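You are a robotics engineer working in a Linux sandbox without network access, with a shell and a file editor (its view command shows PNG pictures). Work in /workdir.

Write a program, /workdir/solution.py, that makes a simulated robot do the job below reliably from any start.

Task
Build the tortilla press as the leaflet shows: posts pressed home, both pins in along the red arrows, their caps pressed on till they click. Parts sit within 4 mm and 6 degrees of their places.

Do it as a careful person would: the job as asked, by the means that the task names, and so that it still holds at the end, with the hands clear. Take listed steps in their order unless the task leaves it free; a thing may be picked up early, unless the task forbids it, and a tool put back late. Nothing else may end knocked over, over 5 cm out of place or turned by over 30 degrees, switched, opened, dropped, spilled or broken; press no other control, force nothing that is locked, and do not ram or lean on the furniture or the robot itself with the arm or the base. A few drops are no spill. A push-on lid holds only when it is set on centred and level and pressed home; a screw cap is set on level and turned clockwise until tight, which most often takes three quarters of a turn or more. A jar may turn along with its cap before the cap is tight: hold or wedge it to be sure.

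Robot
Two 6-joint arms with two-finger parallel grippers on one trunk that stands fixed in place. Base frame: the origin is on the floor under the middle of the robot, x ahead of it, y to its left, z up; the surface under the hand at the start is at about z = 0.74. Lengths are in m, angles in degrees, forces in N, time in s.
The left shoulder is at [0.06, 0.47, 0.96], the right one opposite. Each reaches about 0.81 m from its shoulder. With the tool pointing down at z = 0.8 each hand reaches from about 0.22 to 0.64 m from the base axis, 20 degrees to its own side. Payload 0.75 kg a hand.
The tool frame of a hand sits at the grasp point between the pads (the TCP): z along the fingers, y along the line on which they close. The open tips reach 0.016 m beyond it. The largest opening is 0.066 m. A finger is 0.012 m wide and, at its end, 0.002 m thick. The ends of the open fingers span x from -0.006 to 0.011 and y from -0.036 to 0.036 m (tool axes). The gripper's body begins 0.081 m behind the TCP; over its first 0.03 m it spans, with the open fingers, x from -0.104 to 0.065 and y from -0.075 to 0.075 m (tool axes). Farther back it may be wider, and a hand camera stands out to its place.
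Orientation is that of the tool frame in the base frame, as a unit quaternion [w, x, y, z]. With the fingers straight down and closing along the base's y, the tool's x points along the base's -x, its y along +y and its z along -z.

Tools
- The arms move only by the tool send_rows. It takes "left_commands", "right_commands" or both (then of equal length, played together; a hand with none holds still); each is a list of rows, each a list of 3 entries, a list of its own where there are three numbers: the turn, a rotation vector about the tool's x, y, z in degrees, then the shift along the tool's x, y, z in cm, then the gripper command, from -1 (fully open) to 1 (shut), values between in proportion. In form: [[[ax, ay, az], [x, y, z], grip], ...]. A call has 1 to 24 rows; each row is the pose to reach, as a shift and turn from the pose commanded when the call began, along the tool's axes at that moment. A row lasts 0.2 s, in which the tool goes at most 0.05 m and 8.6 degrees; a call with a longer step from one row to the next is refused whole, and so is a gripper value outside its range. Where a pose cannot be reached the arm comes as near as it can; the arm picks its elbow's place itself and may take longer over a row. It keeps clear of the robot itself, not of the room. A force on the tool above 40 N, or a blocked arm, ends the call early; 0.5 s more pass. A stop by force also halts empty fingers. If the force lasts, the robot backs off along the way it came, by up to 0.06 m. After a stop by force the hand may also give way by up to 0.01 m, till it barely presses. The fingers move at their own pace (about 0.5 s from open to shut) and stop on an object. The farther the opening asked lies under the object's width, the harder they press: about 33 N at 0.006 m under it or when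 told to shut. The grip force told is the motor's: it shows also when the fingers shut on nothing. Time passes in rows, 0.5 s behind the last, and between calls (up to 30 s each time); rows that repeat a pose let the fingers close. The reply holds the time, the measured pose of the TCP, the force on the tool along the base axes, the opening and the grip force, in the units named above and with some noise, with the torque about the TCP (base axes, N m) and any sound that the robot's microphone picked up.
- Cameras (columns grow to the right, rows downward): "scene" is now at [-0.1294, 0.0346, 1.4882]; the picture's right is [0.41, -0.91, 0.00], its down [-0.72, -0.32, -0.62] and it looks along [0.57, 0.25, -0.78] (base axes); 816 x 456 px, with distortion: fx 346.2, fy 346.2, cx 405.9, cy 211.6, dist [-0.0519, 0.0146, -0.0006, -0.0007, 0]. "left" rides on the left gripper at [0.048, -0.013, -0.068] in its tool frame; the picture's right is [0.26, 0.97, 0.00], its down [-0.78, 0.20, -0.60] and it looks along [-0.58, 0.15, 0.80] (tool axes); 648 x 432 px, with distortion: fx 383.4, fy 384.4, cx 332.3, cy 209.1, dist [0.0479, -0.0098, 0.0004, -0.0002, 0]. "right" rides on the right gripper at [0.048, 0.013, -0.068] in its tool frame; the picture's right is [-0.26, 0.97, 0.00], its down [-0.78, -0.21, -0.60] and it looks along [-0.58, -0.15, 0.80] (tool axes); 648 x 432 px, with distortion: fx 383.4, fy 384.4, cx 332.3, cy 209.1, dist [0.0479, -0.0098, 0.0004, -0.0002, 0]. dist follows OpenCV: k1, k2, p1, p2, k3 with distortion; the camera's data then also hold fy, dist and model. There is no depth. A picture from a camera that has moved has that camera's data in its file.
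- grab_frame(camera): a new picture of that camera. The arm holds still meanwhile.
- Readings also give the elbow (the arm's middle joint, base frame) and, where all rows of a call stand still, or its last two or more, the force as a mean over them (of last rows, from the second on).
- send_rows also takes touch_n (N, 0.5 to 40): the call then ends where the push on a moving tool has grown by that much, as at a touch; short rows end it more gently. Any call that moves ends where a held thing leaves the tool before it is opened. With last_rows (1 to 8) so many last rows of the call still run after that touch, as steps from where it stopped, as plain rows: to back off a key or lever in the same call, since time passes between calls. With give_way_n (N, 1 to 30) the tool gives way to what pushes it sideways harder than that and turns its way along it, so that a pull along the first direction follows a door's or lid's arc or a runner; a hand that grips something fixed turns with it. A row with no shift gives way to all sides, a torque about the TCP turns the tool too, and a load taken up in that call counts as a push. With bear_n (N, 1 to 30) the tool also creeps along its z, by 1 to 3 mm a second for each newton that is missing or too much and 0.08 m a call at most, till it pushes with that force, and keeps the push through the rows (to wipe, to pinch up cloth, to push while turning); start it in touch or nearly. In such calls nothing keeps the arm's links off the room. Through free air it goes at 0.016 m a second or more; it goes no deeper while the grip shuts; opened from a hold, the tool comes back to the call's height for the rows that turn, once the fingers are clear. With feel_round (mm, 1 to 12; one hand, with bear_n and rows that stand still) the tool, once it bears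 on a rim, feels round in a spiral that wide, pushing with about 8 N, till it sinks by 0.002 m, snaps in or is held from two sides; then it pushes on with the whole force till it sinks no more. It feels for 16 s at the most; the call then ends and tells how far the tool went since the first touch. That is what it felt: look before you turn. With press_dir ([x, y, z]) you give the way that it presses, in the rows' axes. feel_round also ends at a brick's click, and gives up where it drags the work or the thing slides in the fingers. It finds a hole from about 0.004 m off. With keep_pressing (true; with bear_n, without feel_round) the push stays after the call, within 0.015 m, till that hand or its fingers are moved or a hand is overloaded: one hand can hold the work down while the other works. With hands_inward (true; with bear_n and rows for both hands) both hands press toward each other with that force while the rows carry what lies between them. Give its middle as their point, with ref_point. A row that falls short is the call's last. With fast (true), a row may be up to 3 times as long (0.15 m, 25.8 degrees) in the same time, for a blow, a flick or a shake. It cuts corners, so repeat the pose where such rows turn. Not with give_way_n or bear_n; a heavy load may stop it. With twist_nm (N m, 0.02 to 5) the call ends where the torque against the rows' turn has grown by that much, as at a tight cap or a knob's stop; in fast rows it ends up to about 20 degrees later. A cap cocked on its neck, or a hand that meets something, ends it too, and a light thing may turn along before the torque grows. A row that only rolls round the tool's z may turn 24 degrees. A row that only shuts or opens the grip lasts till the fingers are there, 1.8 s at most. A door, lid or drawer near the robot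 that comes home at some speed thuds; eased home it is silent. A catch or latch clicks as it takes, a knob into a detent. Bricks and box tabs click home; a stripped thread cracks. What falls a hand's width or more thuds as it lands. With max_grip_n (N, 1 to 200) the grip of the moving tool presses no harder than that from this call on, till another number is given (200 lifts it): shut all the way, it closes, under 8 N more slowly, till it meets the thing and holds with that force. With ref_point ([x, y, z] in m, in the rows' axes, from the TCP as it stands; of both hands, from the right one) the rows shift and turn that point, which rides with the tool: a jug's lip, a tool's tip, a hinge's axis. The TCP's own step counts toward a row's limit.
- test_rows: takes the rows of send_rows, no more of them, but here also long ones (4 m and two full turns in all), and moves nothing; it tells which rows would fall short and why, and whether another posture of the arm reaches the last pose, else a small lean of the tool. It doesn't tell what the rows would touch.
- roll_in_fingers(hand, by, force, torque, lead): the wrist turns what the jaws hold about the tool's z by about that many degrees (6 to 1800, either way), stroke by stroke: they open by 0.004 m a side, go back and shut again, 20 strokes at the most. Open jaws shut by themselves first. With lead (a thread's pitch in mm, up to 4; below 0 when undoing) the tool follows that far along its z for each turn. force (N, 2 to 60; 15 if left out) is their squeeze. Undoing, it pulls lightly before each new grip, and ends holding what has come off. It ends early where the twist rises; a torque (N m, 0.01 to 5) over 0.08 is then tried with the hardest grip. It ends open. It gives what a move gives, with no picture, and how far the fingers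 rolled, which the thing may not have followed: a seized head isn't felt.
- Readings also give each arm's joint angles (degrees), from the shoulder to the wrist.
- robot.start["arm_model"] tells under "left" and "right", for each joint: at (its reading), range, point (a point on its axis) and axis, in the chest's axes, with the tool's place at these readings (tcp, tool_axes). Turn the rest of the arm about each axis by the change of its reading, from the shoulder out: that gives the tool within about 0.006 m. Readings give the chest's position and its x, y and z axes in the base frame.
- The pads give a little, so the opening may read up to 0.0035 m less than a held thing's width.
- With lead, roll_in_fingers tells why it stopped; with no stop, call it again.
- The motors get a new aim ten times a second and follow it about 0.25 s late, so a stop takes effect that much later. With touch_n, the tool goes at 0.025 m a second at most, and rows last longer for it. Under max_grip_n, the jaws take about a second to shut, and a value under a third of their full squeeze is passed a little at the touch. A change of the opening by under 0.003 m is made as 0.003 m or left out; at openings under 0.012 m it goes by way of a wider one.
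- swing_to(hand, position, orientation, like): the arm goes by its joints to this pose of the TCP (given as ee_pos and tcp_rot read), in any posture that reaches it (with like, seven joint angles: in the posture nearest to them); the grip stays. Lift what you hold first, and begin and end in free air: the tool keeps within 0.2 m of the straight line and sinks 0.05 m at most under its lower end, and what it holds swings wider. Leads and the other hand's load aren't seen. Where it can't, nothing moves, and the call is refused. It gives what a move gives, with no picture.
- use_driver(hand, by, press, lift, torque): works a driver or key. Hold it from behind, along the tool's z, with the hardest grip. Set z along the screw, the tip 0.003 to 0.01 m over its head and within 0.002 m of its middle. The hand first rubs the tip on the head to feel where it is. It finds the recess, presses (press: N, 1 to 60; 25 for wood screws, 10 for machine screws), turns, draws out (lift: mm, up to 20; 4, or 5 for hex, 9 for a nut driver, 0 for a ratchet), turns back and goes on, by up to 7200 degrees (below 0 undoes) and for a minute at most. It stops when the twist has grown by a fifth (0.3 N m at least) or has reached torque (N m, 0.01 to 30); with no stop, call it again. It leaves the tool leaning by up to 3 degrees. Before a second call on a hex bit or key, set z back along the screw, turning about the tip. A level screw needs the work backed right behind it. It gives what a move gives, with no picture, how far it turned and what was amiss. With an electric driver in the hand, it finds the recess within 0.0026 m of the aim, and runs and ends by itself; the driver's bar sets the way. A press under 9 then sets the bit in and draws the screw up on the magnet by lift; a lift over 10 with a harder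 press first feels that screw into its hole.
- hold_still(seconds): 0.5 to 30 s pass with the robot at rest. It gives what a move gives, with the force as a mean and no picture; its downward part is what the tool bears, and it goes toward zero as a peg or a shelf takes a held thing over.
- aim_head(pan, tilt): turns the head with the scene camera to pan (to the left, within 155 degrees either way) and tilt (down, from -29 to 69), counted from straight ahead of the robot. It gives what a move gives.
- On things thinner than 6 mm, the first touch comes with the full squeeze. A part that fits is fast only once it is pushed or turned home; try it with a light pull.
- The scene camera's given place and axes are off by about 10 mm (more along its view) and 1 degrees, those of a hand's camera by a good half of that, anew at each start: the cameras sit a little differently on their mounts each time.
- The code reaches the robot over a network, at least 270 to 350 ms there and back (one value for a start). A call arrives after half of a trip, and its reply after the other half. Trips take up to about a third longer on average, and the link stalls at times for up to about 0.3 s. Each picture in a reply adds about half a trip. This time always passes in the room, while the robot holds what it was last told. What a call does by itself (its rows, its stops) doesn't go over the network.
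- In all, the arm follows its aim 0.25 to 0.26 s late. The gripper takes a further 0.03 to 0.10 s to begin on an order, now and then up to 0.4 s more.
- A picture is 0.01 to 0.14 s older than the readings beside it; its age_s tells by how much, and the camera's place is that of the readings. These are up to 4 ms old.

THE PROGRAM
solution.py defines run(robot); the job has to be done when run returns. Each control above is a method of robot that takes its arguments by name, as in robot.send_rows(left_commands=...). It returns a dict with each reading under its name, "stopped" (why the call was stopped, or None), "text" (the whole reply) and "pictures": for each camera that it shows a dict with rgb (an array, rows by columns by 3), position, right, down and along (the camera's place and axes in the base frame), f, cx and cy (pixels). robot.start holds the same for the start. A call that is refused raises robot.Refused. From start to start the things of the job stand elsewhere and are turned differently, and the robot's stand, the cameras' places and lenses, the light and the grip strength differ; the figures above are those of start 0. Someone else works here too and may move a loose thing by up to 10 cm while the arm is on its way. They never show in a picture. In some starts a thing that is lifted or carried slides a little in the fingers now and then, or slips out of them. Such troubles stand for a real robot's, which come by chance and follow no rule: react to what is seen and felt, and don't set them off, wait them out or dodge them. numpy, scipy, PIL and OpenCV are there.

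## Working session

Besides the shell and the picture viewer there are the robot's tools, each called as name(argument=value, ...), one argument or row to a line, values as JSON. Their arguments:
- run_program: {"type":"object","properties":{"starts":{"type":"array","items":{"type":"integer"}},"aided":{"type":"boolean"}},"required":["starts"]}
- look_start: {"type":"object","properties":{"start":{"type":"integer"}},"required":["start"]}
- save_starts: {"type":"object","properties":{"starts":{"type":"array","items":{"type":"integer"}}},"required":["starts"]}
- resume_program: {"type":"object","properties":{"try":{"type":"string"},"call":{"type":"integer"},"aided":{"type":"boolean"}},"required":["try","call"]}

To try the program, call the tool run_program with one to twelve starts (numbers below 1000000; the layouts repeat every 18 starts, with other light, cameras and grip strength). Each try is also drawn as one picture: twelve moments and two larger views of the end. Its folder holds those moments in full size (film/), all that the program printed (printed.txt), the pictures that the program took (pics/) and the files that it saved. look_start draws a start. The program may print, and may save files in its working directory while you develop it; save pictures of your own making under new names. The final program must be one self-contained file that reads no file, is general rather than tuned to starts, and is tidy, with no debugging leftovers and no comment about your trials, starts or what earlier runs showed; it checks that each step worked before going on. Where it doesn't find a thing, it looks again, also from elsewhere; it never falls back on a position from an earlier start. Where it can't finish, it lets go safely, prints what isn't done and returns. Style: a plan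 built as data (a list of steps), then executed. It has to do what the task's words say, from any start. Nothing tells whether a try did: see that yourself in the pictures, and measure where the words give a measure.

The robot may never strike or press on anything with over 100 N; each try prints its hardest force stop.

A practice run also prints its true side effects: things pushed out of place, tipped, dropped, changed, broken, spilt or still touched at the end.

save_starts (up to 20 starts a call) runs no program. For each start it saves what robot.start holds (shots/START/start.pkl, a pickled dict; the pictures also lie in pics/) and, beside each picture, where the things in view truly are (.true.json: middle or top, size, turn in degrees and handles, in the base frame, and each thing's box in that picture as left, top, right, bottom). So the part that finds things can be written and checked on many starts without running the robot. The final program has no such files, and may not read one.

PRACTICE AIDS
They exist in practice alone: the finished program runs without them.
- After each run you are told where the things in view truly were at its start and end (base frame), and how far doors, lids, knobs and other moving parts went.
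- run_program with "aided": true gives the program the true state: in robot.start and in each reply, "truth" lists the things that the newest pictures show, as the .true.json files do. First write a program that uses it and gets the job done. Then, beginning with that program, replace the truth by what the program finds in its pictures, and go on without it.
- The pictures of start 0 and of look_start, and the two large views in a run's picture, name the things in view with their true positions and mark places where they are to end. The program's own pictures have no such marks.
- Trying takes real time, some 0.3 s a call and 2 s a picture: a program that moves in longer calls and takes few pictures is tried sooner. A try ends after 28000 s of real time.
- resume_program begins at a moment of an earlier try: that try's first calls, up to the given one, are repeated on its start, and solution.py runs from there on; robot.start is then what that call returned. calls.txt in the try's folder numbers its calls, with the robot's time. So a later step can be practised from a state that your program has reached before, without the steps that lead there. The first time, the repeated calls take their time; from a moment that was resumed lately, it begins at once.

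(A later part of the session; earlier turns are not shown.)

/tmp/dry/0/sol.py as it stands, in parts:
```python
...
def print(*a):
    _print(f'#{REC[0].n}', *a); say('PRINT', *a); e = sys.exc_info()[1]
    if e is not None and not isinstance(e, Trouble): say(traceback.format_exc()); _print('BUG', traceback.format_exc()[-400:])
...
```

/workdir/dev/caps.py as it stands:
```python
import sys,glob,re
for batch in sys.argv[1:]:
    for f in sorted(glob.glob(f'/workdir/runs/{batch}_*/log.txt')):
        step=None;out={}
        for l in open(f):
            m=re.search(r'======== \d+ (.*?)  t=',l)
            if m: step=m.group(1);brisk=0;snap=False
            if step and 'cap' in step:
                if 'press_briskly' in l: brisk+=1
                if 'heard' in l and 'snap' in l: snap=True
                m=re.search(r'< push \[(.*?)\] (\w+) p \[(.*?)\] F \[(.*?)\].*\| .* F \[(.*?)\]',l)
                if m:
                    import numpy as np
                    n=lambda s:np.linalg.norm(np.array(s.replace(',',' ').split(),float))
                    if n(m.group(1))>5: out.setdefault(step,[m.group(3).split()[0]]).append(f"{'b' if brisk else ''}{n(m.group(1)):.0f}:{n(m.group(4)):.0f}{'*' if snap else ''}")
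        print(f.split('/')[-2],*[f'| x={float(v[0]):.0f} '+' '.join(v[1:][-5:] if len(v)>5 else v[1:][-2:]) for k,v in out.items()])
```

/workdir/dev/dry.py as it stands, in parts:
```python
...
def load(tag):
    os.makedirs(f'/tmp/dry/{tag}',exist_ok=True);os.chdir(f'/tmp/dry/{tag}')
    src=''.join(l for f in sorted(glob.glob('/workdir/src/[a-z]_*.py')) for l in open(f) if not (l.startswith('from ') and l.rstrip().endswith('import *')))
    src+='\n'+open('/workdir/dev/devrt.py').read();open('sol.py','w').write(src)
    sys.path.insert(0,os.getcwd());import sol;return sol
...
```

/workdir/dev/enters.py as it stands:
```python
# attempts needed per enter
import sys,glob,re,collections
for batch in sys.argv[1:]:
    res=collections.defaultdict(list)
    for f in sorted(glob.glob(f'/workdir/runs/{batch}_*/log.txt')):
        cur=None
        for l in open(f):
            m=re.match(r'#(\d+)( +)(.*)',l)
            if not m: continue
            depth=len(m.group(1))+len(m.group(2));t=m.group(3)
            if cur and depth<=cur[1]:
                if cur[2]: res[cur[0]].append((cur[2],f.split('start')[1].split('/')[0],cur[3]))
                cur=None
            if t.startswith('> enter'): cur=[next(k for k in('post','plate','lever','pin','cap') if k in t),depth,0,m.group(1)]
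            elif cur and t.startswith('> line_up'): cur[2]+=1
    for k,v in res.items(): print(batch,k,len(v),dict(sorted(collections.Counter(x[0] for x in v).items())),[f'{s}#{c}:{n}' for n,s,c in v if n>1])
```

```bash
cd /workdir && head -20 /tmp/dry/0/log.txt; ls shots | tr '\n' ' '; ls shots/0 shots/0/pics; python3 -c "
import pickle
L=pickle.load(open('runs/007_start18/log.pkl','rb'))
for k,(c,a,r) in enumerate(L[:8]): print(k,c,list(r['pictures']) if isinstance(r,dict) else r)
print(L[5][2]['pictures'])
"
```

```text
#0    ======== 0 find the kit  t=0.0 cpu=0
#0    < route left 1 [  0. -40. 122.   0.  98.   0.] 
#1    < route right 1 [  0. -40. 122.   0.  98.   0.] 
#2    PRINT find the kit: too many values to unpack (expected 3)
#2    Traceback (most recent call last):
  File "/tmp/dry/0/sol.py", line 2811, in carry_out
    action(builder, *arguments)
    ~~~~~~^^^^^^^^^^^^^^^^^^^^^
  File "/workdir/dev/dry.py", line 50, in survey
    k,dd=next((k,r['pictures']['scene']) for k,(c,_,r) in enumerate(pickle.load(open(d+'/log.pkl','rb'))) if c=='grab_frame' and 'scene' in r['pictures']);dd['rgb']=(cv2.imread(d+f'/v{k:04d}.jpg')[:,:,::-1]/1.3).astype(np.uint8);p=S.Picture(dd);w.head=p.told;self.map_room(p)
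         ~~~~^^^^^^^^^^^^^^^^^^^^^^^^^^^^^^^^^^^^^^^^^^^^^^^^^^^^^^^^^^^^^^^^^^^^^^^^^^^^^^^^^^^^^^^^^^^^^^^^^^^^^^^^^^^^^^^^^^^^^^^^^^^^^^^^^^^^^^^^^^^^^
  File "/workdir/dev/dry.py", line 50, in <genexpr>
    k,dd=next((k,r['pictures']['scene']) for k,(c,_,r) in enumerate(pickle.load(open(d+'/log.pkl','rb'))) if c=='grab_frame' and 'scene' in r['pictures']);dd['rgb']=(cv2.imread(d+f'/v{k:04d}.jpg')[:,:,::-1]/1.3).astype(np.uint8);p=S.Picture(dd);w.head=p.told;self.map_room(p)
                                               ^^^^^^^
ValueError: too many values to unpack (expected 3)

#2    > recover
#2    PRINT find the kit: too many values to unpack (expected 3)
#2    Traceback (most recent call last):
  File "/tmp/dry/0/sol.py", line 2811, in carry_out
0 1 10 11 12 13 14 15 16 17 2 3 4 5 6 7 8 9 shots/0:
pics
start.pkl

shots/0/pics:
000_left.json
000_left.png
000_left.true.json
000_right.json
000_right.png
000_right.true.json
000_scene.json
000_scene.png
000_scene.true.jsonTraceback (most recent call last):
  File "<string>", line 4, in <module>
    for k,(c,a,r) in enumerate(L[:8]): print(k,c,list(r['pictures']) if isinstance(r,dict) else r)
          ^^^^^^^
ValueError: too many values to unpack (expected 3)
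```

```bash
cd /workdir && sed -i "s/for k,(c,_,r) in enumerate(pickle/for k,(c,_,r,*_) in enumerate(pickle/" dev/dry.py && time python3 dev/dry.py 0 2>&1 | tail -5; head -12 /tmp/dry/0/log.txt | cut -c1-250
```

```text
                                           ~~~~~~~~~~^^^^^^
  File "/tmp/dry/0/sol.py", line 933, in frame
    T, J = self.frame(self.parent[name])
                      ~~~~~~~~~~~^^^^^^
KeyError: 'base'
#0    ======== 0 find the kit  t=0.0 cpu=0
#0    < route left 1 [  0. -40. 122.   0.  98.   0.] 
#1    < route right 1 [  0. -40. 122.   0.  98.   0.] 
#2    PRINT find the kit: 'NoneType' object is not subscriptable
#2    Traceback (most recent call last):
  File "/tmp/dry/0/sol.py", line 2811, in carry_out
    action(builder, *arguments)
    ~~~~~~^^^^^^^^^^^^^^^^^^^^^
  File "/workdir/dev/dry.py", line 50, in survey
    k,dd=next((k,r['pictures']['scene']) for k,(c,_,r,*_) in enumerate(pickle.load(open(d+'/log.pkl','rb'))) if c=='grab_frame' and 'scene' in r['pictures']);dd['rgb']=(cv2.imread(d+f'/v{k:04d}.jpg')[:,:,::-1]/1.3).astype(np.uint8);p=S.Picture(dd);w.
                                                                                                                                                                         ~~~~~~~~~~~~~~~~~~~~~~~~~~~~~~^^^^^^^^^^
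TypeError: 'NoneType' object is not subscriptable
real	0m0.804s
user	0m0.919s
sys	0m0.079s
```

```bash
cd /workdir && ls runs/007_start18 | head -30 | tr '\n' ' '; python3 -c "
import pickle
L=pickle.load(open('runs/007_start18/log.pkl','rb'))
for k,e in enumerate(L[:8]): print(k,e[0],list(e[2]['pictures']) if isinstance(e[2],dict) else e[2])
"; head -5 runs/007_start18/calls.txt; for n in 18 19 27 35; do ls runs/00[78]_start$n | grep -c jpg; ls runs/00[78]_start$n | grep jpg | head -2; done
```

```text
calls.txt film.png log.pkl log.txt printed.txt solution.py truth.pkl v0005.jpg v0007.jpg v0009.jpg v0011.jpg v0014.jpg v0016.jpg v0018.jpg v0022.jpg v0029.jpg 0 start ['scene', 'right', 'left']
1 swing_to []
2 swing_to []
3 aim_head []
4 grab_frame ['scene']
5 grab_frame ['scene']
6 swing_to []
7 grab_frame ['left']
1 2.4 s swing_to
2 4.5 s swing_to
3 5.9 s aim_head
4 6.2 s grab_frame
5 6.7 s grab_frame
9
v0005.jpg
v0007.jpg
7
v0005.jpg
v0007.jpg
11
v0005.jpg
v0007.jpg
7
v0005.jpg
v0007.jpg
```

```bash
cd /workdir && sed -i "s/if c=='grab_frame' and 'scene' in r\['pictures'\])/if k==5)/" dev/dry.py && time python3 dev/dry.py 0 2>&1 | tail -5; head -12 /tmp/dry/0/log.txt | cut -c1-250
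```

```text
0 t=942 calls=544 pics=172 cpu=49 base [386.  16.  96.] slide=1 down=2 air=3 drag=3 | #544 The press is built.
#0    ======== 0 find the kit  t=0.0 cpu=0
#0    < route left 1 [  0. -40. 122.   0.  98.   0.] 
#1    < route right 1 [  0. -40. 122.   0.  98.   0.] 
#2    ======== 1 bring the base within reach  t=5.0 cpu=1
#2    < best_slide 1.519 
#2    < best_slide 1.519 
#2    > slide_base [..] left G[  0. 107.  38. 127. 127.  -0.] [58. 36. 78. -0. 65. 51.]
#2     > stand_aside right
#2     > close_on left base G[  0. 107.  38. 127. 127.  -0.] [58. 36. 78. -0. 65. 51.]
#3      < route left 1 [58. 36. 78. -0. 65. 51.] 
#4      > confirm left base
#6      > confirm left base
real	0m46.582s
user	0m49.833s
sys	0m0.212s
```

```bash
cd /workdir && (python3 dev/dry.py all > /tmp/dry_all.txt 2>&1 &)
```

```text
(no output)
```

run_program(
  starts=[119,126,108,111,95,101,102,103,104,105,109,112],
  aided=true,
)

```text
start 119: the program ran to its end; ended at 1247 s after 671 calls; force stops 0; side effects: none; picture: runs/026_start119/film.png
truly, at the start (base frame, m): tortilla press base middle [0.512, 0.029, 0.757], turned -93.0 degrees; press plate middle [0.571, 0.23, 0.761], turned -90.0 degrees; lever middle [0.579, 0.423, 0.751], turned 120.0 degrees; steel pin middle [0.469, -0.21, 0.757], turned -8.0 degrees; steel pin middle [0.421, -0.203, 0.757], turned -8.0 degrees; short post middle [0.393, -0.103, 0.75], turned -15.0 degrees; short post middle [0.553, -0.336, 0.75], turned 144.0 degrees; tall post middle [0.685, -0.131, 0.75], turned 54.0 degrees; tall post middle [0.668, -0.224, 0.75], turned 7.0 degrees; red cap middle [0.455, -0.303, 0.756], turned -8.0 degrees; red cap middle [0.408, -0.296, 0.756], turned -8.0 degrees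; pin rest middle [0.442, -0.233, 0.748], turned -98.0 degrees
truly, at the end (base frame, m): tortilla press base middle [0.425, 0.009, 0.757], turned -80.0 degrees; press plate middle [0.445, 0.014, 0.795], turned -80.0 degrees; lever middle [0.44, 0.012, 0.827], turned -80.0 degrees; steel pin middle [0.314, -0.011, 0.826], turned 11.0 degrees; steel pin middle [0.535, 0.029, 0.804], turned -170.0 degrees; short post middle [0.53, 0.057, 0.788], turned -80.0 degrees; short post middle [0.54, 0.0, 0.788], turned -80.0 degrees; tall post middle [0.319, -0.039, 0.799], turned -80.0 degrees; tall post middle [0.309, 0.019, 0.799], turned -80.0 degrees; red cap middle [0.323, -0.06, 0.826], turned 11.0 degrees; red cap middle [0.544, -0.02, 0.804], turned 10.0 degrees
#671 The press is built.

start 126: the program ran to its end; ended at 1199 s after 638 calls; force stops 0; side effects: none; picture: runs/026_start126/film.png
truly, at the start (base frame, m): tortilla press base middle [0.431, 0.035, 0.757], turned 83.0 degrees; press plate middle [0.4, 0.247, 0.761], turned -95.0 degrees; lever middle [0.408, 0.379, 0.751], turned -89.0 degrees; steel pin middle [0.345, -0.168, 0.757], turned -2.0 degrees; steel pin middle [0.297, -0.167, 0.757], turned -2.0 degrees; short post middle [0.732, -0.209, 0.75], turned 130.0 degrees; short post middle [0.659, -0.152, 0.75], turned -94.0 degrees; tall post middle [0.468, -0.162, 0.75], turned 30.0 degrees; tall post middle [0.474, -0.253, 0.75], turned -153.0 degrees; red cap middle [0.342, -0.262, 0.756], turned -2.0 degrees; red cap middle [0.294, -0.261, 0.756], turned -2.0 degrees; pin rest middle [0.321, -0.193, 0.748], turned -92.0 degrees
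truly, at the end (base frame, m): tortilla press base middle [0.381, 0.011, 0.757], turned 97.0 degrees; press plate middle [0.359, 0.008, 0.795], turned 96.0 degrees; lever middle [0.365, 0.008, 0.827], turned 97.0 degrees; steel pin middle [0.269, -0.002, 0.804], turned -173.0 degrees; steel pin middle [0.491, 0.024, 0.826], turned 7.0 degrees; short post middle [0.273, -0.031, 0.788], turned -83.0 degrees; short post middle [0.266, 0.027, 0.788], turned -83.0 degrees; tall post middle [0.489, 0.052, 0.799], turned -84.0 degrees; tall post middle [0.495, -0.005, 0.799], turned -83.0 degrees; red cap middle [0.264, 0.048, 0.804], turned -173.0 degrees; red cap middle [0.486, 0.074, 0.826], turned 7.0 degrees; pin rest middle [0.32, -0.194, 0.748], turned -92.0 degrees
#280 plate: the plate slipped out of the left hand
#638 The press is built.

start 108: the program ran to its end; ended at 1254 s after 656 calls; force stops 0; side effects: none; picture: runs/026_start108/film.png
truly, at the start (base frame, m): tortilla press base middle [0.431, 0.035, 0.757], turned 83.0 degrees; press plate middle [0.4, 0.247, 0.761], turned -95.0 degrees; lever middle [0.408, 0.379, 0.751], turned -89.0 degrees; steel pin middle [0.345, -0.168, 0.757], turned -2.0 degrees; steel pin middle [0.297, -0.167, 0.757], turned -2.0 degrees; short post middle [0.732, -0.209, 0.75], turned 130.0 degrees; short post middle [0.659, -0.152, 0.75], turned -94.0 degrees; tall post middle [0.468, -0.162, 0.75], turned 30.0 degrees; tall post middle [0.474, -0.253, 0.75], turned -153.0 degrees; red cap middle [0.342, -0.262, 0.756], turned -2.0 degrees; red cap middle [0.294, -0.261, 0.756], turned -2.0 degrees; pin rest middle [0.321, -0.193, 0.748], turned -92.0 degrees
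truly, at the end (base frame, m): tortilla press base middle [0.382, 0.014, 0.757], turned 96.0 degrees; press plate middle [0.36, 0.012, 0.795], turned 96.0 degrees; lever middle [0.366, 0.012, 0.827], turned 96.0 degrees; steel pin middle [0.27, 0.002, 0.804], turned -174.0 degrees; steel pin middle [0.492, 0.027, 0.826], turned 6.0 degrees; short post middle [0.273, -0.027, 0.788], turned -84.0 degrees; short post middle [0.267, 0.031, 0.788], turned -84.0 degrees; tall post middle [0.49, 0.055, 0.799], turned -83.0 degrees; tall post middle [0.496, -0.003, 0.799], turned -84.0 degrees; red cap middle [0.487, 0.076, 0.826], turned 6.0 degrees; red cap middle [0.264, 0.051, 0.804], turned 6.0 degrees; pin rest middle [0.32, -0.194, 0.748], turned -91.0 degrees
#189 first tall post: a pose is out of reach
#656 The press is built.

start 111: the program ran to its end; ended at 1325 s after 715 calls; force stops 0; side effects: none; picture: runs/026_start111/film.png
truly, at the start (base frame, m): tortilla press base middle [0.464, -0.011, 0.757], turned 88.0 degrees; press plate middle [0.442, 0.198, 0.761], turned -84.0 degrees; lever middle [0.384, 0.368, 0.751], turned -91.0 degrees; steel pin middle [0.36, -0.283, 0.757], turned 19.0 degrees; steel pin middle [0.315, -0.299, 0.757], turned 19.0 degrees; short post middle [0.217, 0.022, 0.75], turned -86.0 degrees; short post middle [0.559, -0.307, 0.75], turned -148.0 degrees; tall post middle [0.259, -0.142, 0.75], turned 18.0 degrees; tall post middle [0.498, -0.185, 0.75], turned 96.0 degrees; red cap middle [0.391, -0.372, 0.756], turned 19.0 degrees; red cap middle [0.345, -0.388, 0.756], turned 19.0 degrees; pin rest middle [0.346, -0.315, 0.748], turned -71.0 degrees; leaflet middle [0.732, -0.001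, 0.873], turned -90.0 degrees
truly, at the end (base frame, m): tortilla press base middle [0.388, -0.003, 0.757], turned 84.0 degrees; press plate middle [0.367, 0.001, 0.795], turned 84.0 degrees; lever middle [0.373, -0.001, 0.827], turned 84.0 degrees; steel pin middle [0.276, 0.009, 0.804], turned 174.0 degrees; steel pin middle [0.5, -0.015, 0.826], turned -7.0 degrees; short post middle [0.274, -0.02, 0.788], turned 84.0 degrees; short post middle [0.28, 0.038, 0.788], turned -96.0 degrees; tall post middle [0.496, -0.044, 0.799], turned -96.0 degrees; tall post middle [0.503, 0.014, 0.799], turned -96.0 degrees; red cap middle [0.506, 0.035, 0.826], turned 173.0 degrees; red cap middle [0.282, 0.059, 0.804], turned -6.0 degrees; pin rest middle [0.345, -0.316, 0.748], turned -71.0 degrees
#349 plate: the plate is 0.1 mm short of its place and 2.4 mm aside
#715 The press is built.

start 95: the program ran to its end; ended at 1220 s after 646 calls; force stops 0; side effects: none; picture: runs/026_start95/film.png
truly, at the start (base frame, m): tortilla press base middle [0.45, 0.079, 0.757], turned -96.0 degrees; press plate middle [0.451, 0.285, 0.761], turned -90.0 degrees; lever middle [0.433, 0.479, 0.751], turned -75.0 degrees; steel pin middle [0.341, -0.129, 0.757], turned -3.0 degrees; steel pin middle [0.293, -0.126, 0.757], turned -3.0 degrees; short post middle [0.285, -0.343, 0.75], turned 122.0 degrees; short post middle [0.527, -0.165, 0.75], turned -59.0 degrees; tall post middle [0.649, -0.152, 0.75], turned -164.0 degrees; tall post middle [0.484, -0.074, 0.75], turned -153.0 degrees; red cap middle [0.336, -0.223, 0.756], turned -3.0 degrees; red cap middle [0.288, -0.22, 0.756], turned -3.0 degrees; pin rest middle [0.316, -0.154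, 0.748], turned -93.0 degrees
truly, at the end (base frame, m): tortilla press base middle [0.375, 0.024, 0.757], turned -100.0 degrees; press plate middle [0.396, 0.022, 0.795], turned -100.0 degrees; lever middle [0.39, 0.021, 0.827], turned -100.0 degrees; steel pin middle [0.485, 0.004, 0.804], turned 170.0 degrees; steel pin middle [0.265, 0.042, 0.826], turned -10.0 degrees; short post middle [0.49, 0.033, 0.788], turned -100.0 degrees; short post middle [0.48, -0.024, 0.788], turned -100.0 degrees; tall post middle [0.26, 0.015, 0.799], turned 80.0 degrees; tall post middle [0.27, 0.072, 0.799], turned -100.0 degrees; red cap middle [0.476, -0.045, 0.804], turned -10.0 degrees; red cap middle [0.256, -0.007, 0.826], turned 170.0 degrees
#646 The press is built.

start 101: the program ran to its end; ended at 1259 s after 691 calls; force stops 0; side effects: none; picture: runs/026_start101/film.png
truly, at the start (base frame, m): tortilla press base middle [0.512, 0.029, 0.757], turned -93.0 degrees; press plate middle [0.571, 0.23, 0.761], turned -90.0 degrees; lever middle [0.579, 0.423, 0.751], turned 120.0 degrees; steel pin middle [0.469, -0.21, 0.757], turned -8.0 degrees; steel pin middle [0.421, -0.203, 0.757], turned -8.0 degrees; short post middle [0.393, -0.103, 0.75], turned -15.0 degrees; short post middle [0.553, -0.336, 0.75], turned 144.0 degrees; tall post middle [0.685, -0.131, 0.75], turned 54.0 degrees; tall post middle [0.668, -0.224, 0.75], turned 7.0 degrees; red cap middle [0.455, -0.303, 0.756], turned -8.0 degrees; red cap middle [0.408, -0.296, 0.756], turned -8.0 degrees; pin rest middle [0.442, -0.233, 0.748], turned -98.0 degrees
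truly, at the end (base frame, m): tortilla press base middle [0.419, 0.009, 0.757], turned -80.0 degrees; press plate middle [0.439, 0.014, 0.795], turned -80.0 degrees; lever middle [0.434, 0.012, 0.827], turned -80.0 degrees; steel pin middle [0.529, 0.028, 0.804], turned -169.0 degrees; steel pin middle [0.309, -0.011, 0.826], turned 10.0 degrees; short post middle [0.524, 0.057, 0.788], turned -80.0 degrees; short post middle [0.534, 0.0, 0.788], turned -80.0 degrees; tall post middle [0.313, -0.039, 0.799], turned -80.0 degrees; tall post middle [0.303, 0.018, 0.799], turned -80.0 degrees; red cap middle [0.317, -0.061, 0.826], turned 10.0 degrees; red cap middle [0.538, -0.021, 0.804], turned 11.0 degrees
#691 The press is built.

start 102: the program ran to its end; ended at 1106 s after 592 calls; force stops 0; side effects: none; picture: runs/026_start102/film.png
truly, at the start (base frame, m): tortilla press base middle [0.411, 0.021, 0.757], turned -91.0 degrees; press plate middle [0.496, 0.238, 0.761], turned -81.0 degrees; lever middle [0.51, 0.428, 0.751], turned -82.0 degrees; steel pin middle [0.412, -0.149, 0.757], turned 15.0 degrees; steel pin middle [0.366, -0.161, 0.757], turned 15.0 degrees; short post middle [0.492, -0.341, 0.75], turned 3.0 degrees; short post middle [0.385, -0.372, 0.75], turned 116.0 degrees; tall post middle [0.254, -0.166, 0.75], turned -77.0 degrees; tall post middle [0.665, -0.19, 0.75], turned 21.0 degrees; red cap middle [0.436, -0.24, 0.756], turned 15.0 degrees; red cap middle [0.39, -0.252, 0.756], turned 15.0 degrees; pin rest middle [0.396, -0.18, 0.748], turned -75.0 degrees; leaflet middle [0.76, 0.093, 0.873], turned -91.0 degrees
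truly, at the end (base frame, m): tortilla press base middle [0.411, 0.02, 0.757], turned -91.0 degrees; press plate middle [0.432, 0.02, 0.795], turned -91.0 degrees; lever middle [0.426, 0.019, 0.827], turned -91.0 degrees; steel pin middle [0.523, 0.018, 0.804], turned 178.0 degrees; steel pin middle [0.299, 0.021, 0.826], turned -1.0 degrees; short post middle [0.522, -0.012, 0.788], turned -91.0 degrees; short post middle [0.523, 0.046, 0.788], turned -91.0 degrees; tall post middle [0.298, -0.007, 0.799], turned -92.0 degrees; tall post middle [0.299, 0.051, 0.799], turned -91.0 degrees; red cap middle [0.298, -0.029, 0.826], turned 179.0 degrees; red cap middle [0.521, -0.032, 0.804], turned -2.0 degrees
#592 The press is built.

start 103: the program ran to its end; ended at 1167 s after 616 calls; force stops 0; side effects: none; picture: runs/026_start103/film.png
truly, at the start (base frame, m): tortilla press base middle [0.376, -0.049, 0.757], turned -106.0 degrees; press plate middle [0.355, 0.207, 0.761], turned -98.0 degrees; lever middle [0.392, 0.418, 0.751], turned -62.0 degrees; steel pin middle [0.365, -0.259, 0.757], turned -6.0 degrees; steel pin middle [0.317, -0.254, 0.757], turned -6.0 degrees; short post middle [0.449, -0.247, 0.75], turned 167.0 degrees; short post middle [0.469, -0.45, 0.75], turned -171.0 degrees; tall post middle [0.361, -0.454, 0.75], turned -177.0 degrees; tall post middle [0.564, -0.284, 0.75], turned 131.0 degrees; red cap middle [0.354, -0.353, 0.756], turned -6.0 degrees; red cap middle [0.306, -0.347, 0.756], turned -6.0 degrees; pin rest middle [0.338, -0.282, 0.748], turned -96.0 degrees
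truly, at the end (base frame, m): tortilla press base middle [0.374, -0.007, 0.757], turned -85.0 degrees; press plate middle [0.394, -0.005, 0.795], turned -85.0 degrees; lever middle [0.389, -0.007, 0.827], turned -85.0 degrees; steel pin middle [0.262, -0.018, 0.826], turned 5.0 degrees; steel pin middle [0.485, 0.002, 0.804], turned 5.0 degrees; short post middle [0.488, -0.026, 0.788], turned -85.0 degrees; short post middle [0.483, 0.032, 0.788], turned -85.0 degrees; tall post middle [0.259, 0.011, 0.799], turned -85.0 degrees; tall post middle [0.265, -0.046, 0.799], turned -85.0 degrees; red cap middle [0.266, -0.068, 0.826], turned 5.0 degrees; red cap middle [0.49, -0.048, 0.804], turned 5.0 degrees; pin rest middle [0.337, -0.282, 0.748], turned -97.0 degrees
#616 The press is built.

start 104: the program ran to its end; ended at 1258 s after 690 calls; force stops 0; side effects: none; picture: runs/026_start104/film.png
truly, at the start (base frame, m): tortilla press base middle [0.349, 0.084, 0.757], turned -93.0 degrees; press plate middle [0.392, 0.285, 0.761], turned -91.0 degrees; lever middle [0.419, 0.524, 0.751], turned -40.0 degrees; steel pin middle [0.285, -0.167, 0.757], turned 2.0 degrees; steel pin middle [0.237, -0.169, 0.757], turned 2.0 degrees; short post middle [0.578, -0.008, 0.75], turned 17.0 degrees; short post middle [0.323, -0.058, 0.75], turned 0.0 degrees; tall post middle [0.484, -0.212, 0.75], turned -19.0 degrees; tall post middle [0.43, -0.1, 0.75], turned -170.0 degrees; red cap middle [0.288, -0.261, 0.756], turned 2.0 degrees; red cap middle [0.24, -0.263, 0.756], turned 2.0 degrees; pin rest middle [0.263, -0.194, 0.748], turned -88.0 degrees; leaflet middle [0.751, -0.062, 0.873], turned -90.0 degrees
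truly, at the end (base frame, m): tortilla press base middle [0.36, 0.001, 0.757], turned -86.0 degrees; press plate middle [0.38, 0.003, 0.795], turned -86.0 degrees; lever middle [0.375, 0.003, 0.827], turned -85.0 degrees; steel pin middle [0.472, 0.009, 0.804], turned 4.0 degrees; steel pin middle [0.248, -0.007, 0.826], turned 4.0 degrees; short post middle [0.473, -0.019, 0.788], turned -86.0 degrees; short post middle [0.469, 0.039, 0.788], turned -86.0 degrees; tall post middle [0.25, -0.036, 0.799], turned -86.0 degrees; tall post middle [0.246, 0.022, 0.799], turned 94.0 degrees; red cap middle [0.475, -0.041, 0.804], turned 4.0 degrees; red cap middle [0.251, -0.057, 0.826], turned 4.0 degrees; pin rest middle [0.262, -0.194, 0.748], turned -89.0 degrees
#47 bring the base within reach: the short post lies otherwise than expected
#690 The press is built.

start 105: the program ran to its end; ended at 1196 s after 631 calls; force stops 0; side effects: none; picture: runs/026_start105/film.png
truly, at the start (base frame, m): tortilla press base middle [0.492, 0.063, 0.757], turned 98.0 degrees; press plate middle [0.489, 0.279, 0.761], turned -88.0 degrees; lever middle [0.478, 0.464, 0.751], turned -86.0 degrees; steel pin middle [0.352, -0.126, 0.757], turned 18.0 degrees; steel pin middle [0.306, -0.141, 0.757], turned 18.0 degrees; short post middle [0.514, -0.127, 0.75], turned 172.0 degrees; short post middle [0.495, -0.264, 0.75], turned -92.0 degrees; tall post middle [0.617, -0.255, 0.75], turned 128.0 degrees; tall post middle [0.411, -0.356, 0.75], turned -134.0 degrees; red cap middle [0.381, -0.215, 0.756], turned 18.0 degrees; red cap middle [0.336, -0.23, 0.756], turned 18.0 degrees; pin rest middle [0.338, -0.158, 0.748], turned -72.0 degrees
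truly, at the end (base frame, m): tortilla press base middle [0.382, 0.026, 0.757], turned 87.0 degrees; press plate middle [0.361, 0.027, 0.795], turned 86.0 degrees; lever middle [0.367, 0.027, 0.827], turned 87.0 degrees; steel pin middle [0.495, 0.021, 0.826], turned -4.0 degrees; steel pin middle [0.27, 0.033, 0.804], turned -3.0 degrees; short post middle [0.269, 0.004, 0.788], turned -93.0 degrees; short post middle [0.272, 0.062, 0.788], turned -93.0 degrees; tall post middle [0.492, -0.009, 0.799], turned -93.0 degrees; tall post middle [0.496, 0.049, 0.799], turned -94.0 degrees; red cap middle [0.498, 0.071, 0.826], turned 176.0 degrees; red cap middle [0.273, 0.083, 0.804], turned -3.0 degrees
#631 The press is built.

start 109: the program ran to its end; ended at 1085 s after 584 calls; force stops 0; side effects: none; picture: runs/026_start109/film.png
truly, at the start (base frame, m): tortilla press base middle [0.349, -0.064, 0.757], turned -94.0 degrees; press plate middle [0.358, 0.216, 0.761], turned -68.0 degrees; lever middle [0.41, 0.444, 0.751], turned 115.0 degrees; steel pin middle [0.294, -0.268, 0.757], turned -6.0 degrees; steel pin middle [0.246, -0.263, 0.757], turned -6.0 degrees; short post middle [0.395, -0.36, 0.75], turned 118.0 degrees; short post middle [0.331, -0.473, 0.75], turned -136.0 degrees; tall post middle [0.411, -0.258, 0.75], turned -28.0 degrees; tall post middle [0.656, -0.211, 0.75], turned -18.0 degrees; red cap middle [0.284, -0.362, 0.756], turned -6.0 degrees; red cap middle [0.236, -0.356, 0.756], turned -6.0 degrees; pin rest middle [0.268, -0.292, 0.748], turned -96.0 degrees; leaflet middle [0.712, 0.088, 0.873], turned -89.0 degrees
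truly, at the end (base frame, m): tortilla press base middle [0.381, -0.004, 0.757], turned -90.0 degrees; press plate middle [0.402, -0.002, 0.795], turned -90.0 degrees; lever middle [0.396, -0.003, 0.827], turned -89.0 degrees; steel pin middle [0.493, -0.003, 0.804], turned 0.0 degrees; steel pin middle [0.269, -0.004, 0.826], turned 1.0 degrees; short post middle [0.493, 0.026, 0.788], turned -90.0 degrees; short post middle [0.493, -0.032, 0.788], turned -90.0 degrees; tall post middle [0.269, -0.033, 0.799], turned -90.0 degrees; tall post middle [0.269, 0.025, 0.799], turned -90.0 degrees; red cap middle [0.493, -0.053, 0.804], turned 0.0 degrees; red cap middle [0.27, -0.054, 0.826], turned -179.0 degrees; pin rest middle [0.266, -0.291, 0.748], turned -97.0 degrees
#87 second short post: the short post slipped out of the right hand
#584 The press is built.

start 112: the program ran to its end; ended at 1196 s after 662 calls; force stops 0; side effects: none; picture: runs/026_start112/film.png
truly, at the start (base frame, m): tortilla press base middle [0.42, -0.069, 0.757], turned -89.0 degrees; press plate middle [0.418, 0.137, 0.761], turned -82.0 degrees; lever middle [0.415, 0.313, 0.751], turned -77.0 degrees; steel pin middle [0.288, -0.318, 0.757], turned 5.0 degrees; steel pin middle [0.24, -0.323, 0.757], turned 5.0 degrees; short post middle [0.401, -0.259, 0.75], turned -74.0 degrees; short post middle [0.563, -0.38, 0.75], turned -147.0 degrees; tall post middle [0.493, -0.225, 0.75], turned -7.0 degrees; tall post middle [0.416, -0.407, 0.75], turned -109.0 degrees; red cap middle [0.296, -0.412, 0.756], turned 5.0 degrees; red cap middle [0.249, -0.416, 0.756], turned 5.0 degrees; pin rest middle [0.267, -0.346, 0.748], turned -85.0 degrees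; leaflet middle [0.741, -0.101, 0.873], turned -87.0 degrees
truly, at the end (base frame, m): tortilla press base middle [0.383, -0.053, 0.757], turned -79.0 degrees; press plate middle [0.403, -0.049, 0.795], turned -79.0 degrees; lever middle [0.398, -0.05, 0.827], turned -79.0 degrees; steel pin middle [0.492, -0.033, 0.804], turned -169.0 degrees; steel pin middle [0.273, -0.075, 0.826], turned 11.0 degrees; short post middle [0.487, -0.003, 0.788], turned -79.0 degrees; short post middle [0.498, -0.06, 0.788], turned -79.0 degrees; tall post middle [0.267, -0.046, 0.799], turned -81.0 degrees; tall post middle [0.279, -0.103, 0.799], turned -79.0 degrees; red cap middle [0.502, -0.082, 0.804], turned 11.0 degrees; red cap middle [0.282, -0.124, 0.826], turned 11.0 degrees; pin rest middle [0.266, -0.347, 0.748], turned -85.0 degrees
#545 lever pin: the pin is 26.0 mm short of its place and 0.4 mm aside
#662 The press is built.
```

```bash
cd /workdir; cat /tmp/dry_all.txt; cat dev/final.py; python3 dev/enters.py 026; python3 dev/caps.py 026
```

```text
1 t=743 calls=439 pics=148 cpu=26 base [382. -37. -77.] slide_r=1 air=1 | #439 The press is built.
0 t=942 calls=544 pics=172 cpu=46 base [386.  16.  96.] slide=1 down=2 air=3 drag=3 | #544 The press is built.
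2 t=879 calls=514 pics=166 cpu=49 base [389.  28. -99.] slide=1 down=2 air=3 | #514 The press is built.
3 t=929 calls=532 pics=168 cpu=46 base [359.  -1.  85.] slide_r=1 down=2 air=4 drag=1 blind=1 | #532 The press is built.
4 t=886 calls=512 pics=166 cpu=43 base [384. -31. -97.] slide_r=2 down=2 air=2 | #512 The press is built.
5 t=876 calls=509 pics=165 cpu=33 base [392.  27. -96.] slide=3 down=1 air=2 | #509 The press is built.
6 t=865 calls=510 pics=166 cpu=35 base [395.  41. -95.] slide=1 down=2 air=3 | #510 The press is built.
7 t=861 calls=511 pics=170 cpu=53 base [383. -28. -98.] slide_r=1 down=2 air=4 | #511 The press is built.
8 t=942 calls=539 pics=169 cpu=41 base [411. -11. -91.] slide_r=3 down=1 air=2 drag=2 | #539 The press is built.
9 t=830 calls=483 pics=156 cpu=54 base [374. -19.  80.] slide_r=1 air=4 blind=1 | #483 The press is built.
10 t=1075 calls=618 pics=197 cpu=45 base [441. -10. -89.] slide_r=2 down=5 air=6 | #618 The press is built.
11 t=843 calls=500 pics=165 cpu=33 base [420.   7. -81.] slide=1 down=1 air=4 | #500 The press is built.
12 t=781 calls=466 pics=156 cpu=31 base [381.  14. -87.] slide=1 air=3 | #466 The press is built.
13 t=807 calls=473 pics=157 cpu=31 base [387. -24. -88.] slide_r=1 down=1 air=2 | #473 The press is built.
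14 t=896 calls=528 pics=172 cpu=33 base [376.  15. -84.] slide=2 down=2 air=3 drag=1 | #528 The press is built.
15 t=935 calls=545 pics=175 cpu=39 base [386.  42.  94.] slide=2 down=3 air=3 | #545 The press is built.
16 t=923 calls=538 pics=175 cpu=50 base [390.  81.  78.] slide=3 down=1 air=4 drag=1 | #538 The press is built.
17 t=911 calls=531 pics=170 cpu=55 base [ 390.  -43. -101.] slide_r=2 down=2 air=3 | #531 The press is built.
# pin and cap offsets along the base's x through the truth in the log
import pickle,glob,sys,numpy as np,re
for d in sorted(glob.glob(f'runs/{sys.argv[1]}*')):
    L=pickle.load(open(d+'/log.pkl','rb'))
    marks=[(int(m[1]),int(m[2])) for m in re.finditer(r'#(\d+)\s+======== (\d+)',open(d+'/log.txt').read())]
    print(d[-7:]); last={}
    for i,(n,k,r) in enumerate(L):
        if n=='grab_frame' and isinstance(r,dict) and r.get('truth'):
            T=r['truth']; b=[x for x in T if 'base' in x['name']]
            if not b: continue
            b=b[0]; c=np.array(b['centre']); a=np.radians(b['yaw_deg'] if 'yaw_deg' in b else b.get('turn',b.get('yaw',0)))
            R=np.array([[np.cos(a),np.sin(a),0],[-np.sin(a),np.cos(a),0],[0,0,1]])
            step=max([s for m,s in marks if m<=i],default=0)
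            for x in T:
                if x['name'] in('steel pin','red cap'):
                    p=R@(np.array(x['centre'])-c)*1e3
                    if abs(abs(p[1])-112)<4 and p[2]>40 and abs(p[0])<60: last[(step,x['name'][-3:],int(np.sign(p[1])))]=p
    print('   ',' '.join(f'{s}{n}{"+-"[y<0]}:{p[0]:.1f}' for (s,n,y),p in sorted(last.items())))
if len(sys.argv)>2: print(T[0],T[3])
026 post 49 {1: 44, 2: 5} ['103#111:2', '103#161:2', '111#110:2', '112#148:2', '112#243:2']
026 plate 12 {1: 8, 2: 4} ['101#276:2', '104#305:2', '119#301:2', '95#305:2']
026 pin 24 {1: 21, 2: 2, 3: 1} ['104#386:3', '109#321:2', '111#571:2']
026 cap 24 {1: 20, 2: 4} ['101#412:2', '103#571:2', '112#616:2', '119#443:2']
026 lever 12 {1: 9, 2: 2, 5: 1} ['101#471:5', '104#522:2', '105#445:2']
026_start101 | x=536 20:21 26:27 33:29 b33:30 b36:36* | x=322 8:10 14:17*
026_start102 | x=515 20:21 26:25* | x=298 8:8 14:16*
026_start103 | x=492 14:16 20:21* | x=268 20:24 26:28*
026_start104 | x=474 20:24 26:23* | x=254 14:16 20:22*
026_start105 | x=271 14:13 20:22* | x=488 14:12 20:22*
026_start108 | x=269 8:11 14:18 20:27 26:29 32:34* | x=490 14:18 20:22*
026_start109 | x=491 14:18 20:25* | x=275 20:26 26:29*
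026_start111 | x=291 20:24 26:28* | x=510 14:16 20:24 26:25 33:30 b33:32*
026_start112 | x=504 20:21 26:28* | x=286 8:6 14:14*
026_start119 | x=541 26:25 33:31 b33:35 b36:32 b39:35* | x=324 14:19 20:24*
026_start126 | x=266 14:17 20:18* | x=488 8:11 14:16*
026_start95 | x=480 8:11 14:14* | x=269 8:9 14:15*
```

```bash
cd /workdir && cat dev/endcheck.py; head -3 /tmp/b023.txt; ls runs/026_start102 | grep -v jpg | head -30
```

```text
# checks pasted end truths: start | base x y yaw | plate x y z yaw | lever x y z yaw | 2 pins x y z | 2 short | 2 tall | 2 caps
import sys,numpy as np
for line in open(sys.argv[1]):
    if not line.strip(): continue
    f=[np.array(p.split(),float) for p in line.split('|')]
    n,(bx,by,yaw),plate,lever=int(f[0][0]),f[1],f[2],f[3];pins,short,tall,caps=[p.reshape(2,3) for p in f[4:8]]
    c,s=np.cos(np.radians(yaw)),np.sin(np.radians(yaw));L=lambda p:np.array([c*(p[0]-bx)+s*(p[1]-by),-s*(p[0]-bx)+c*(p[1]-by),p[2]])*1e3
    err={};err['plate']=np.linalg.norm(L(plate)-(0,21,795));err['lever']=np.linalg.norm(L(lever)-(0,15.5,827))
    err['posts']=max(np.linalg.norm(L(p)-(np.sign(L(p)[0])*29,y,z)) for ps,y,z in((short,112,788),(tall,-112,799)) for p in ps)
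    err['pins']=max(np.linalg.norm(L(p)-((1,112,804) if p[2]<.815 else (1,-112,826))) for p in pins)
    err['caps']=max(np.linalg.norm(L(p)-((51,112,804) if p[2]<.815 else (51,-112,826))) for p in caps)
    d=[1e3*np.linalg.norm(p-k) for p in pins for k in caps if abs(p[2]-k[2])<.005]
    print(n,*[f'{k} {v:.1f}' for k,v in err.items()],'turn',plate[3]-yaw,lever[3]-yaw,'cap-pin',np.round(d,1))
84|.411 .021 -91|.432 .021 .795 -91|.426 .021 .827 -90|.299 .022 .826 .523 .018 .804|.522 -.01 .788 .523 .048 .788|.298 -.007 .799 .299 .051 .799|.521 -.032 .804 .299 -.028 .826
85|.375 -.008 -85|.396 -.005 .795 -85|.391 -.007 .827 -85|.263 -.018 .826 .486 .001 .804|.489 -.028 .788 .485 .03 .788|.261 .011 .799 .266 -.046 .799|.491 -.048 .804 .268 -.068 .826
86|.362 .009 -90|.383 .01 .795 -90|.377 .009 .827 -90|.475 .007 .804 .25 .008 .826|.474 -.021 .788 .474 .037 .788|.25 -.02 .799 .25 .038 .799|.474 -.043 .804 .249 -.042 .826
calls.txt
film
film.png
log.pkl
log.txt
pics
printed.txt
solution.py
start.pkl
state00_0.pkl
state01_19.pkl
state02_19.pkl
state03_76.pkl
state04_119.pkl
state05_157.pkl
state06_236.pkl
state07_275.pkl
state08_338.pkl
state09_409.pkl
state10_452.pkl
state11_514.pkl
state12_576.pkl
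```

```bash
cd /workdir && cat > /tmp/b026.txt <<'E'
119|.425 .009 -80|.445 .014 .795 -80|.44 .012 .827 -80|.314 -.011 .826 .535 .029 .804|.53 .057 .788 .54 0 .788|.319 -.039 .799 .309 .019 .799|.323 -.06 .826 .544 -.02 .804
126|.381 .011 97|.359 .008 .795 96|.365 .008 .827 97|.269 -.002 .804 .491 .024 .826|.273 -.031 .788 .266 .027 .788|.489 .052 .799 .495 -.005 .799|.264 .048 .804 .486 .074 .826
108|.382 .014 96|.36 .012 .795 96|.366 .012 .827 96|.27 .002 .804 .492 .027 .826|.273 -.027 .788 .267 .031 .788|.49 .055 .799 .496 -.003 .799|.487 .076 .826 .264 .051 .804
111|.388 -.003 84|.367 .001 .795 84|.373 -.001 .827 84|.276 .009 .804 .5 -.015 .826|.274 -.02 .788 .28 .038 .788|.496 -.044 .799 .503 .014 .799|.506 .035 .826 .282 .059 .804
95|.375 .024 -100|.396 .022 .795 -100|.39 .021 .827 -100|.485 .004 .804 .265 .042 .826|.49 .033 .788 .48 -.024 .788|.26 .015 .799 .27 .072 .799|.476 -.045 .804 .256 -.007 .826
101|.419 .009 -80|.439 .014 .795 -80|.434 .012 .827 -80|.529 .028 .804 .309 -.011 .826|.524 .057 .788 .534 0 .788|.313 -.039 .799 .303 .018 .799|.317 -.061 .826 .538 -.021 .804
102|.411 .02 -91|.432 .02 .795 -91|.426 .019 .827 -91|.523 .018 .804 .299 .021 .826|.522 -.012 .788 .523 .046 .788|.298 -.007 .799 .299 .051 .799|.298 -.029 .826 .521 -.032 .804
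103|.374 -.007 -85|.394 -.005 .795 -85|.389 -.007 .827 -85|.262 -.018 .826 .485 .002 .804|.488 -.026 .788 .483 .032 .788|.259 .011 .799 .265 -.046 .799|.266 -.068 .826 .49 -.048 .804
104|.36 .001 -86|.38 .003 .795 -86|.375 .003 .827 -85|.472 .009 .804 .248 -.007 .826|.473 -.019 .788 .469 .039 .788|.25 -.036 .799 .246 .022 .799|.475 -.041 .804 .251 -.057 .826
105|.382 .026 87|.361 .027 .795 86|.367 .027 .827 87|.495 .021 .826 .27 .033 .804|.269 .004 .788 .272 .062 .788|.492 -.009 .799 .496 .049 .799|.498 .071 .826 .273 .083 .804
109|.381 -.004 -90|.402 -.002 .795 -90|.396 -.003 .827 -89|.493 -.003 .804 .269 -.004 .826|.493 .026 .788 .493 -.032 .788|.269 -.033 .799 .269 .025 .799|.493 -.053 .804 .27 -.054 .826
112|.383 -.053 -79|.403 -.049 .795 -79|.398 -.05 .827 -79|.492 -.033 .804 .273 -.075 .826|.487 -.003 .788 .498 -.06 .788|.267 -.046 .799 .279 -.103 .799|.502 -.082 .804 .282 -.124 .826
E
python3 dev/endcheck.py /tmp/b026.txt; grep -n "PRINT\|STOPPED\|REFUSED" runs/026_*/log.txt | cut -c1-200; grep -h "TEXT" runs/026_*/log.txt | sed -E 's/^#[0-9]+ +//' | sed -E 's/[0-9.]+/N/g' | sort | uniq -c | sort -rn | head -20
```

```text
119 plate 1.5 lever 0.4 posts 1.1 pins 1.6 caps 1.8 turn 0.0 0.0 cap-pin [49.8 49.8]
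126 plate 1.2 lever 1.3 posts 1.5 pins 1.9 caps 1.3 turn -1.0 0.0 cap-pin [50.2 50.2]
108 plate 1.1 lever 0.7 posts 0.8 pins 1.4 caps 2.4 turn 0.0 0.0 cap-pin [49.4 49.3]
111 plate 1.8 lever 0.6 posts 0.6 pins 1.4 caps 1.6 turn 0.0 0.0 cap-pin [50.4 50.4]
95 plate 1.7 lever 0.4 posts 0.4 pins 0.7 caps 0.8 turn 0.0 0.0 cap-pin [49.8 49.8]
101 plate 1.5 lever 0.4 posts 0.7 pins 0.7 caps 0.8 turn 0.0 0.0 cap-pin [49.8 50.6]
102 plate 0.4 lever 0.9 posts 1.2 pins 1.0 caps 1.4 turn 0.0 0.0 cap-pin [50. 50.]
103 plate 0.9 lever 1.4 posts 1.4 pins 0.7 caps 1.0 turn 0.0 0.0 cap-pin [50.2 50.2]
104 plate 1.1 lever 1.0 posts 1.4 pins 1.2 caps 1.1 turn 0.0 1.0 cap-pin [50.1 50.1]
105 plate 0.1 lever 0.5 posts 1.2 pins 1.1 caps 1.5 turn -1.0 0.0 cap-pin [50.1 50.1]
109 plate 2.0 lever 1.1 posts 1.0 pins 2.0 caps 2.0 turn 0.0 1.0 cap-pin [50. 50.]
112 plate 0.6 lever 0.2 posts 0.5 pins 1.2 caps 0.9 turn 0.0 0.0 cap-pin [50.  49.8]
runs/026_start101/log.txt:1543:#691  PRINT The press is built.
runs/026_start102/log.txt:1269:#592  PRINT The press is built.
runs/026_start103/log.txt:1323:#616  PRINT The press is built.
runs/026_start104/log.txt:125:#47   PRINT bring the base within reach: the short post lies otherwise than expected
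runs/026_start104/log.txt:1626:#690  PRINT The press is built.
runs/026_start105/log.txt:1674:#631  PRINT The press is built.
runs/026_start108/log.txt:593:#189  PRINT first tall post: a pose is out of reach
runs/026_start108/log.txt:1526:#656  PRINT The press is built.
runs/026_start109/log.txt:220:#87        STOPPED stopped in row 7 (right hand): the held thing left the tool; the commanded pose is now the measured one
runs/026_start109/log.txt:221:#87   PRINT second short post: the short post slipped out of the right hand
runs/026_start109/log.txt:1293:#584  PRINT The press is built.
runs/026_start111/log.txt:797:#349  PRINT plate: the plate is 0.1 mm short of its place and 2.4 mm aside
runs/026_start111/log.txt:1559:#715  PRINT The press is built.
runs/026_start112/log.txt:1159:#545  PRINT lever pin: the pin is 26.0 mm short of its place and 0.4 mm aside
runs/026_start112/log.txt:1428:#662  PRINT The press is built.
runs/026_start119/log.txt:1373:#671  PRINT The press is built.
runs/026_start126/log.txt:742:#280    STOPPED stopped in row 5 (left hand): the held thing left the tool; the commanded pose is now the measured one
runs/026_start126/log.txt:743:#280  PRINT plate: the plate slipped out of the left hand
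runs/026_start126/log.txt:1524:#638  PRINT The press is built.
runs/026_start95/log.txt:1679:#646  PRINT The press is built.
     72 TEXT heard: snap
```

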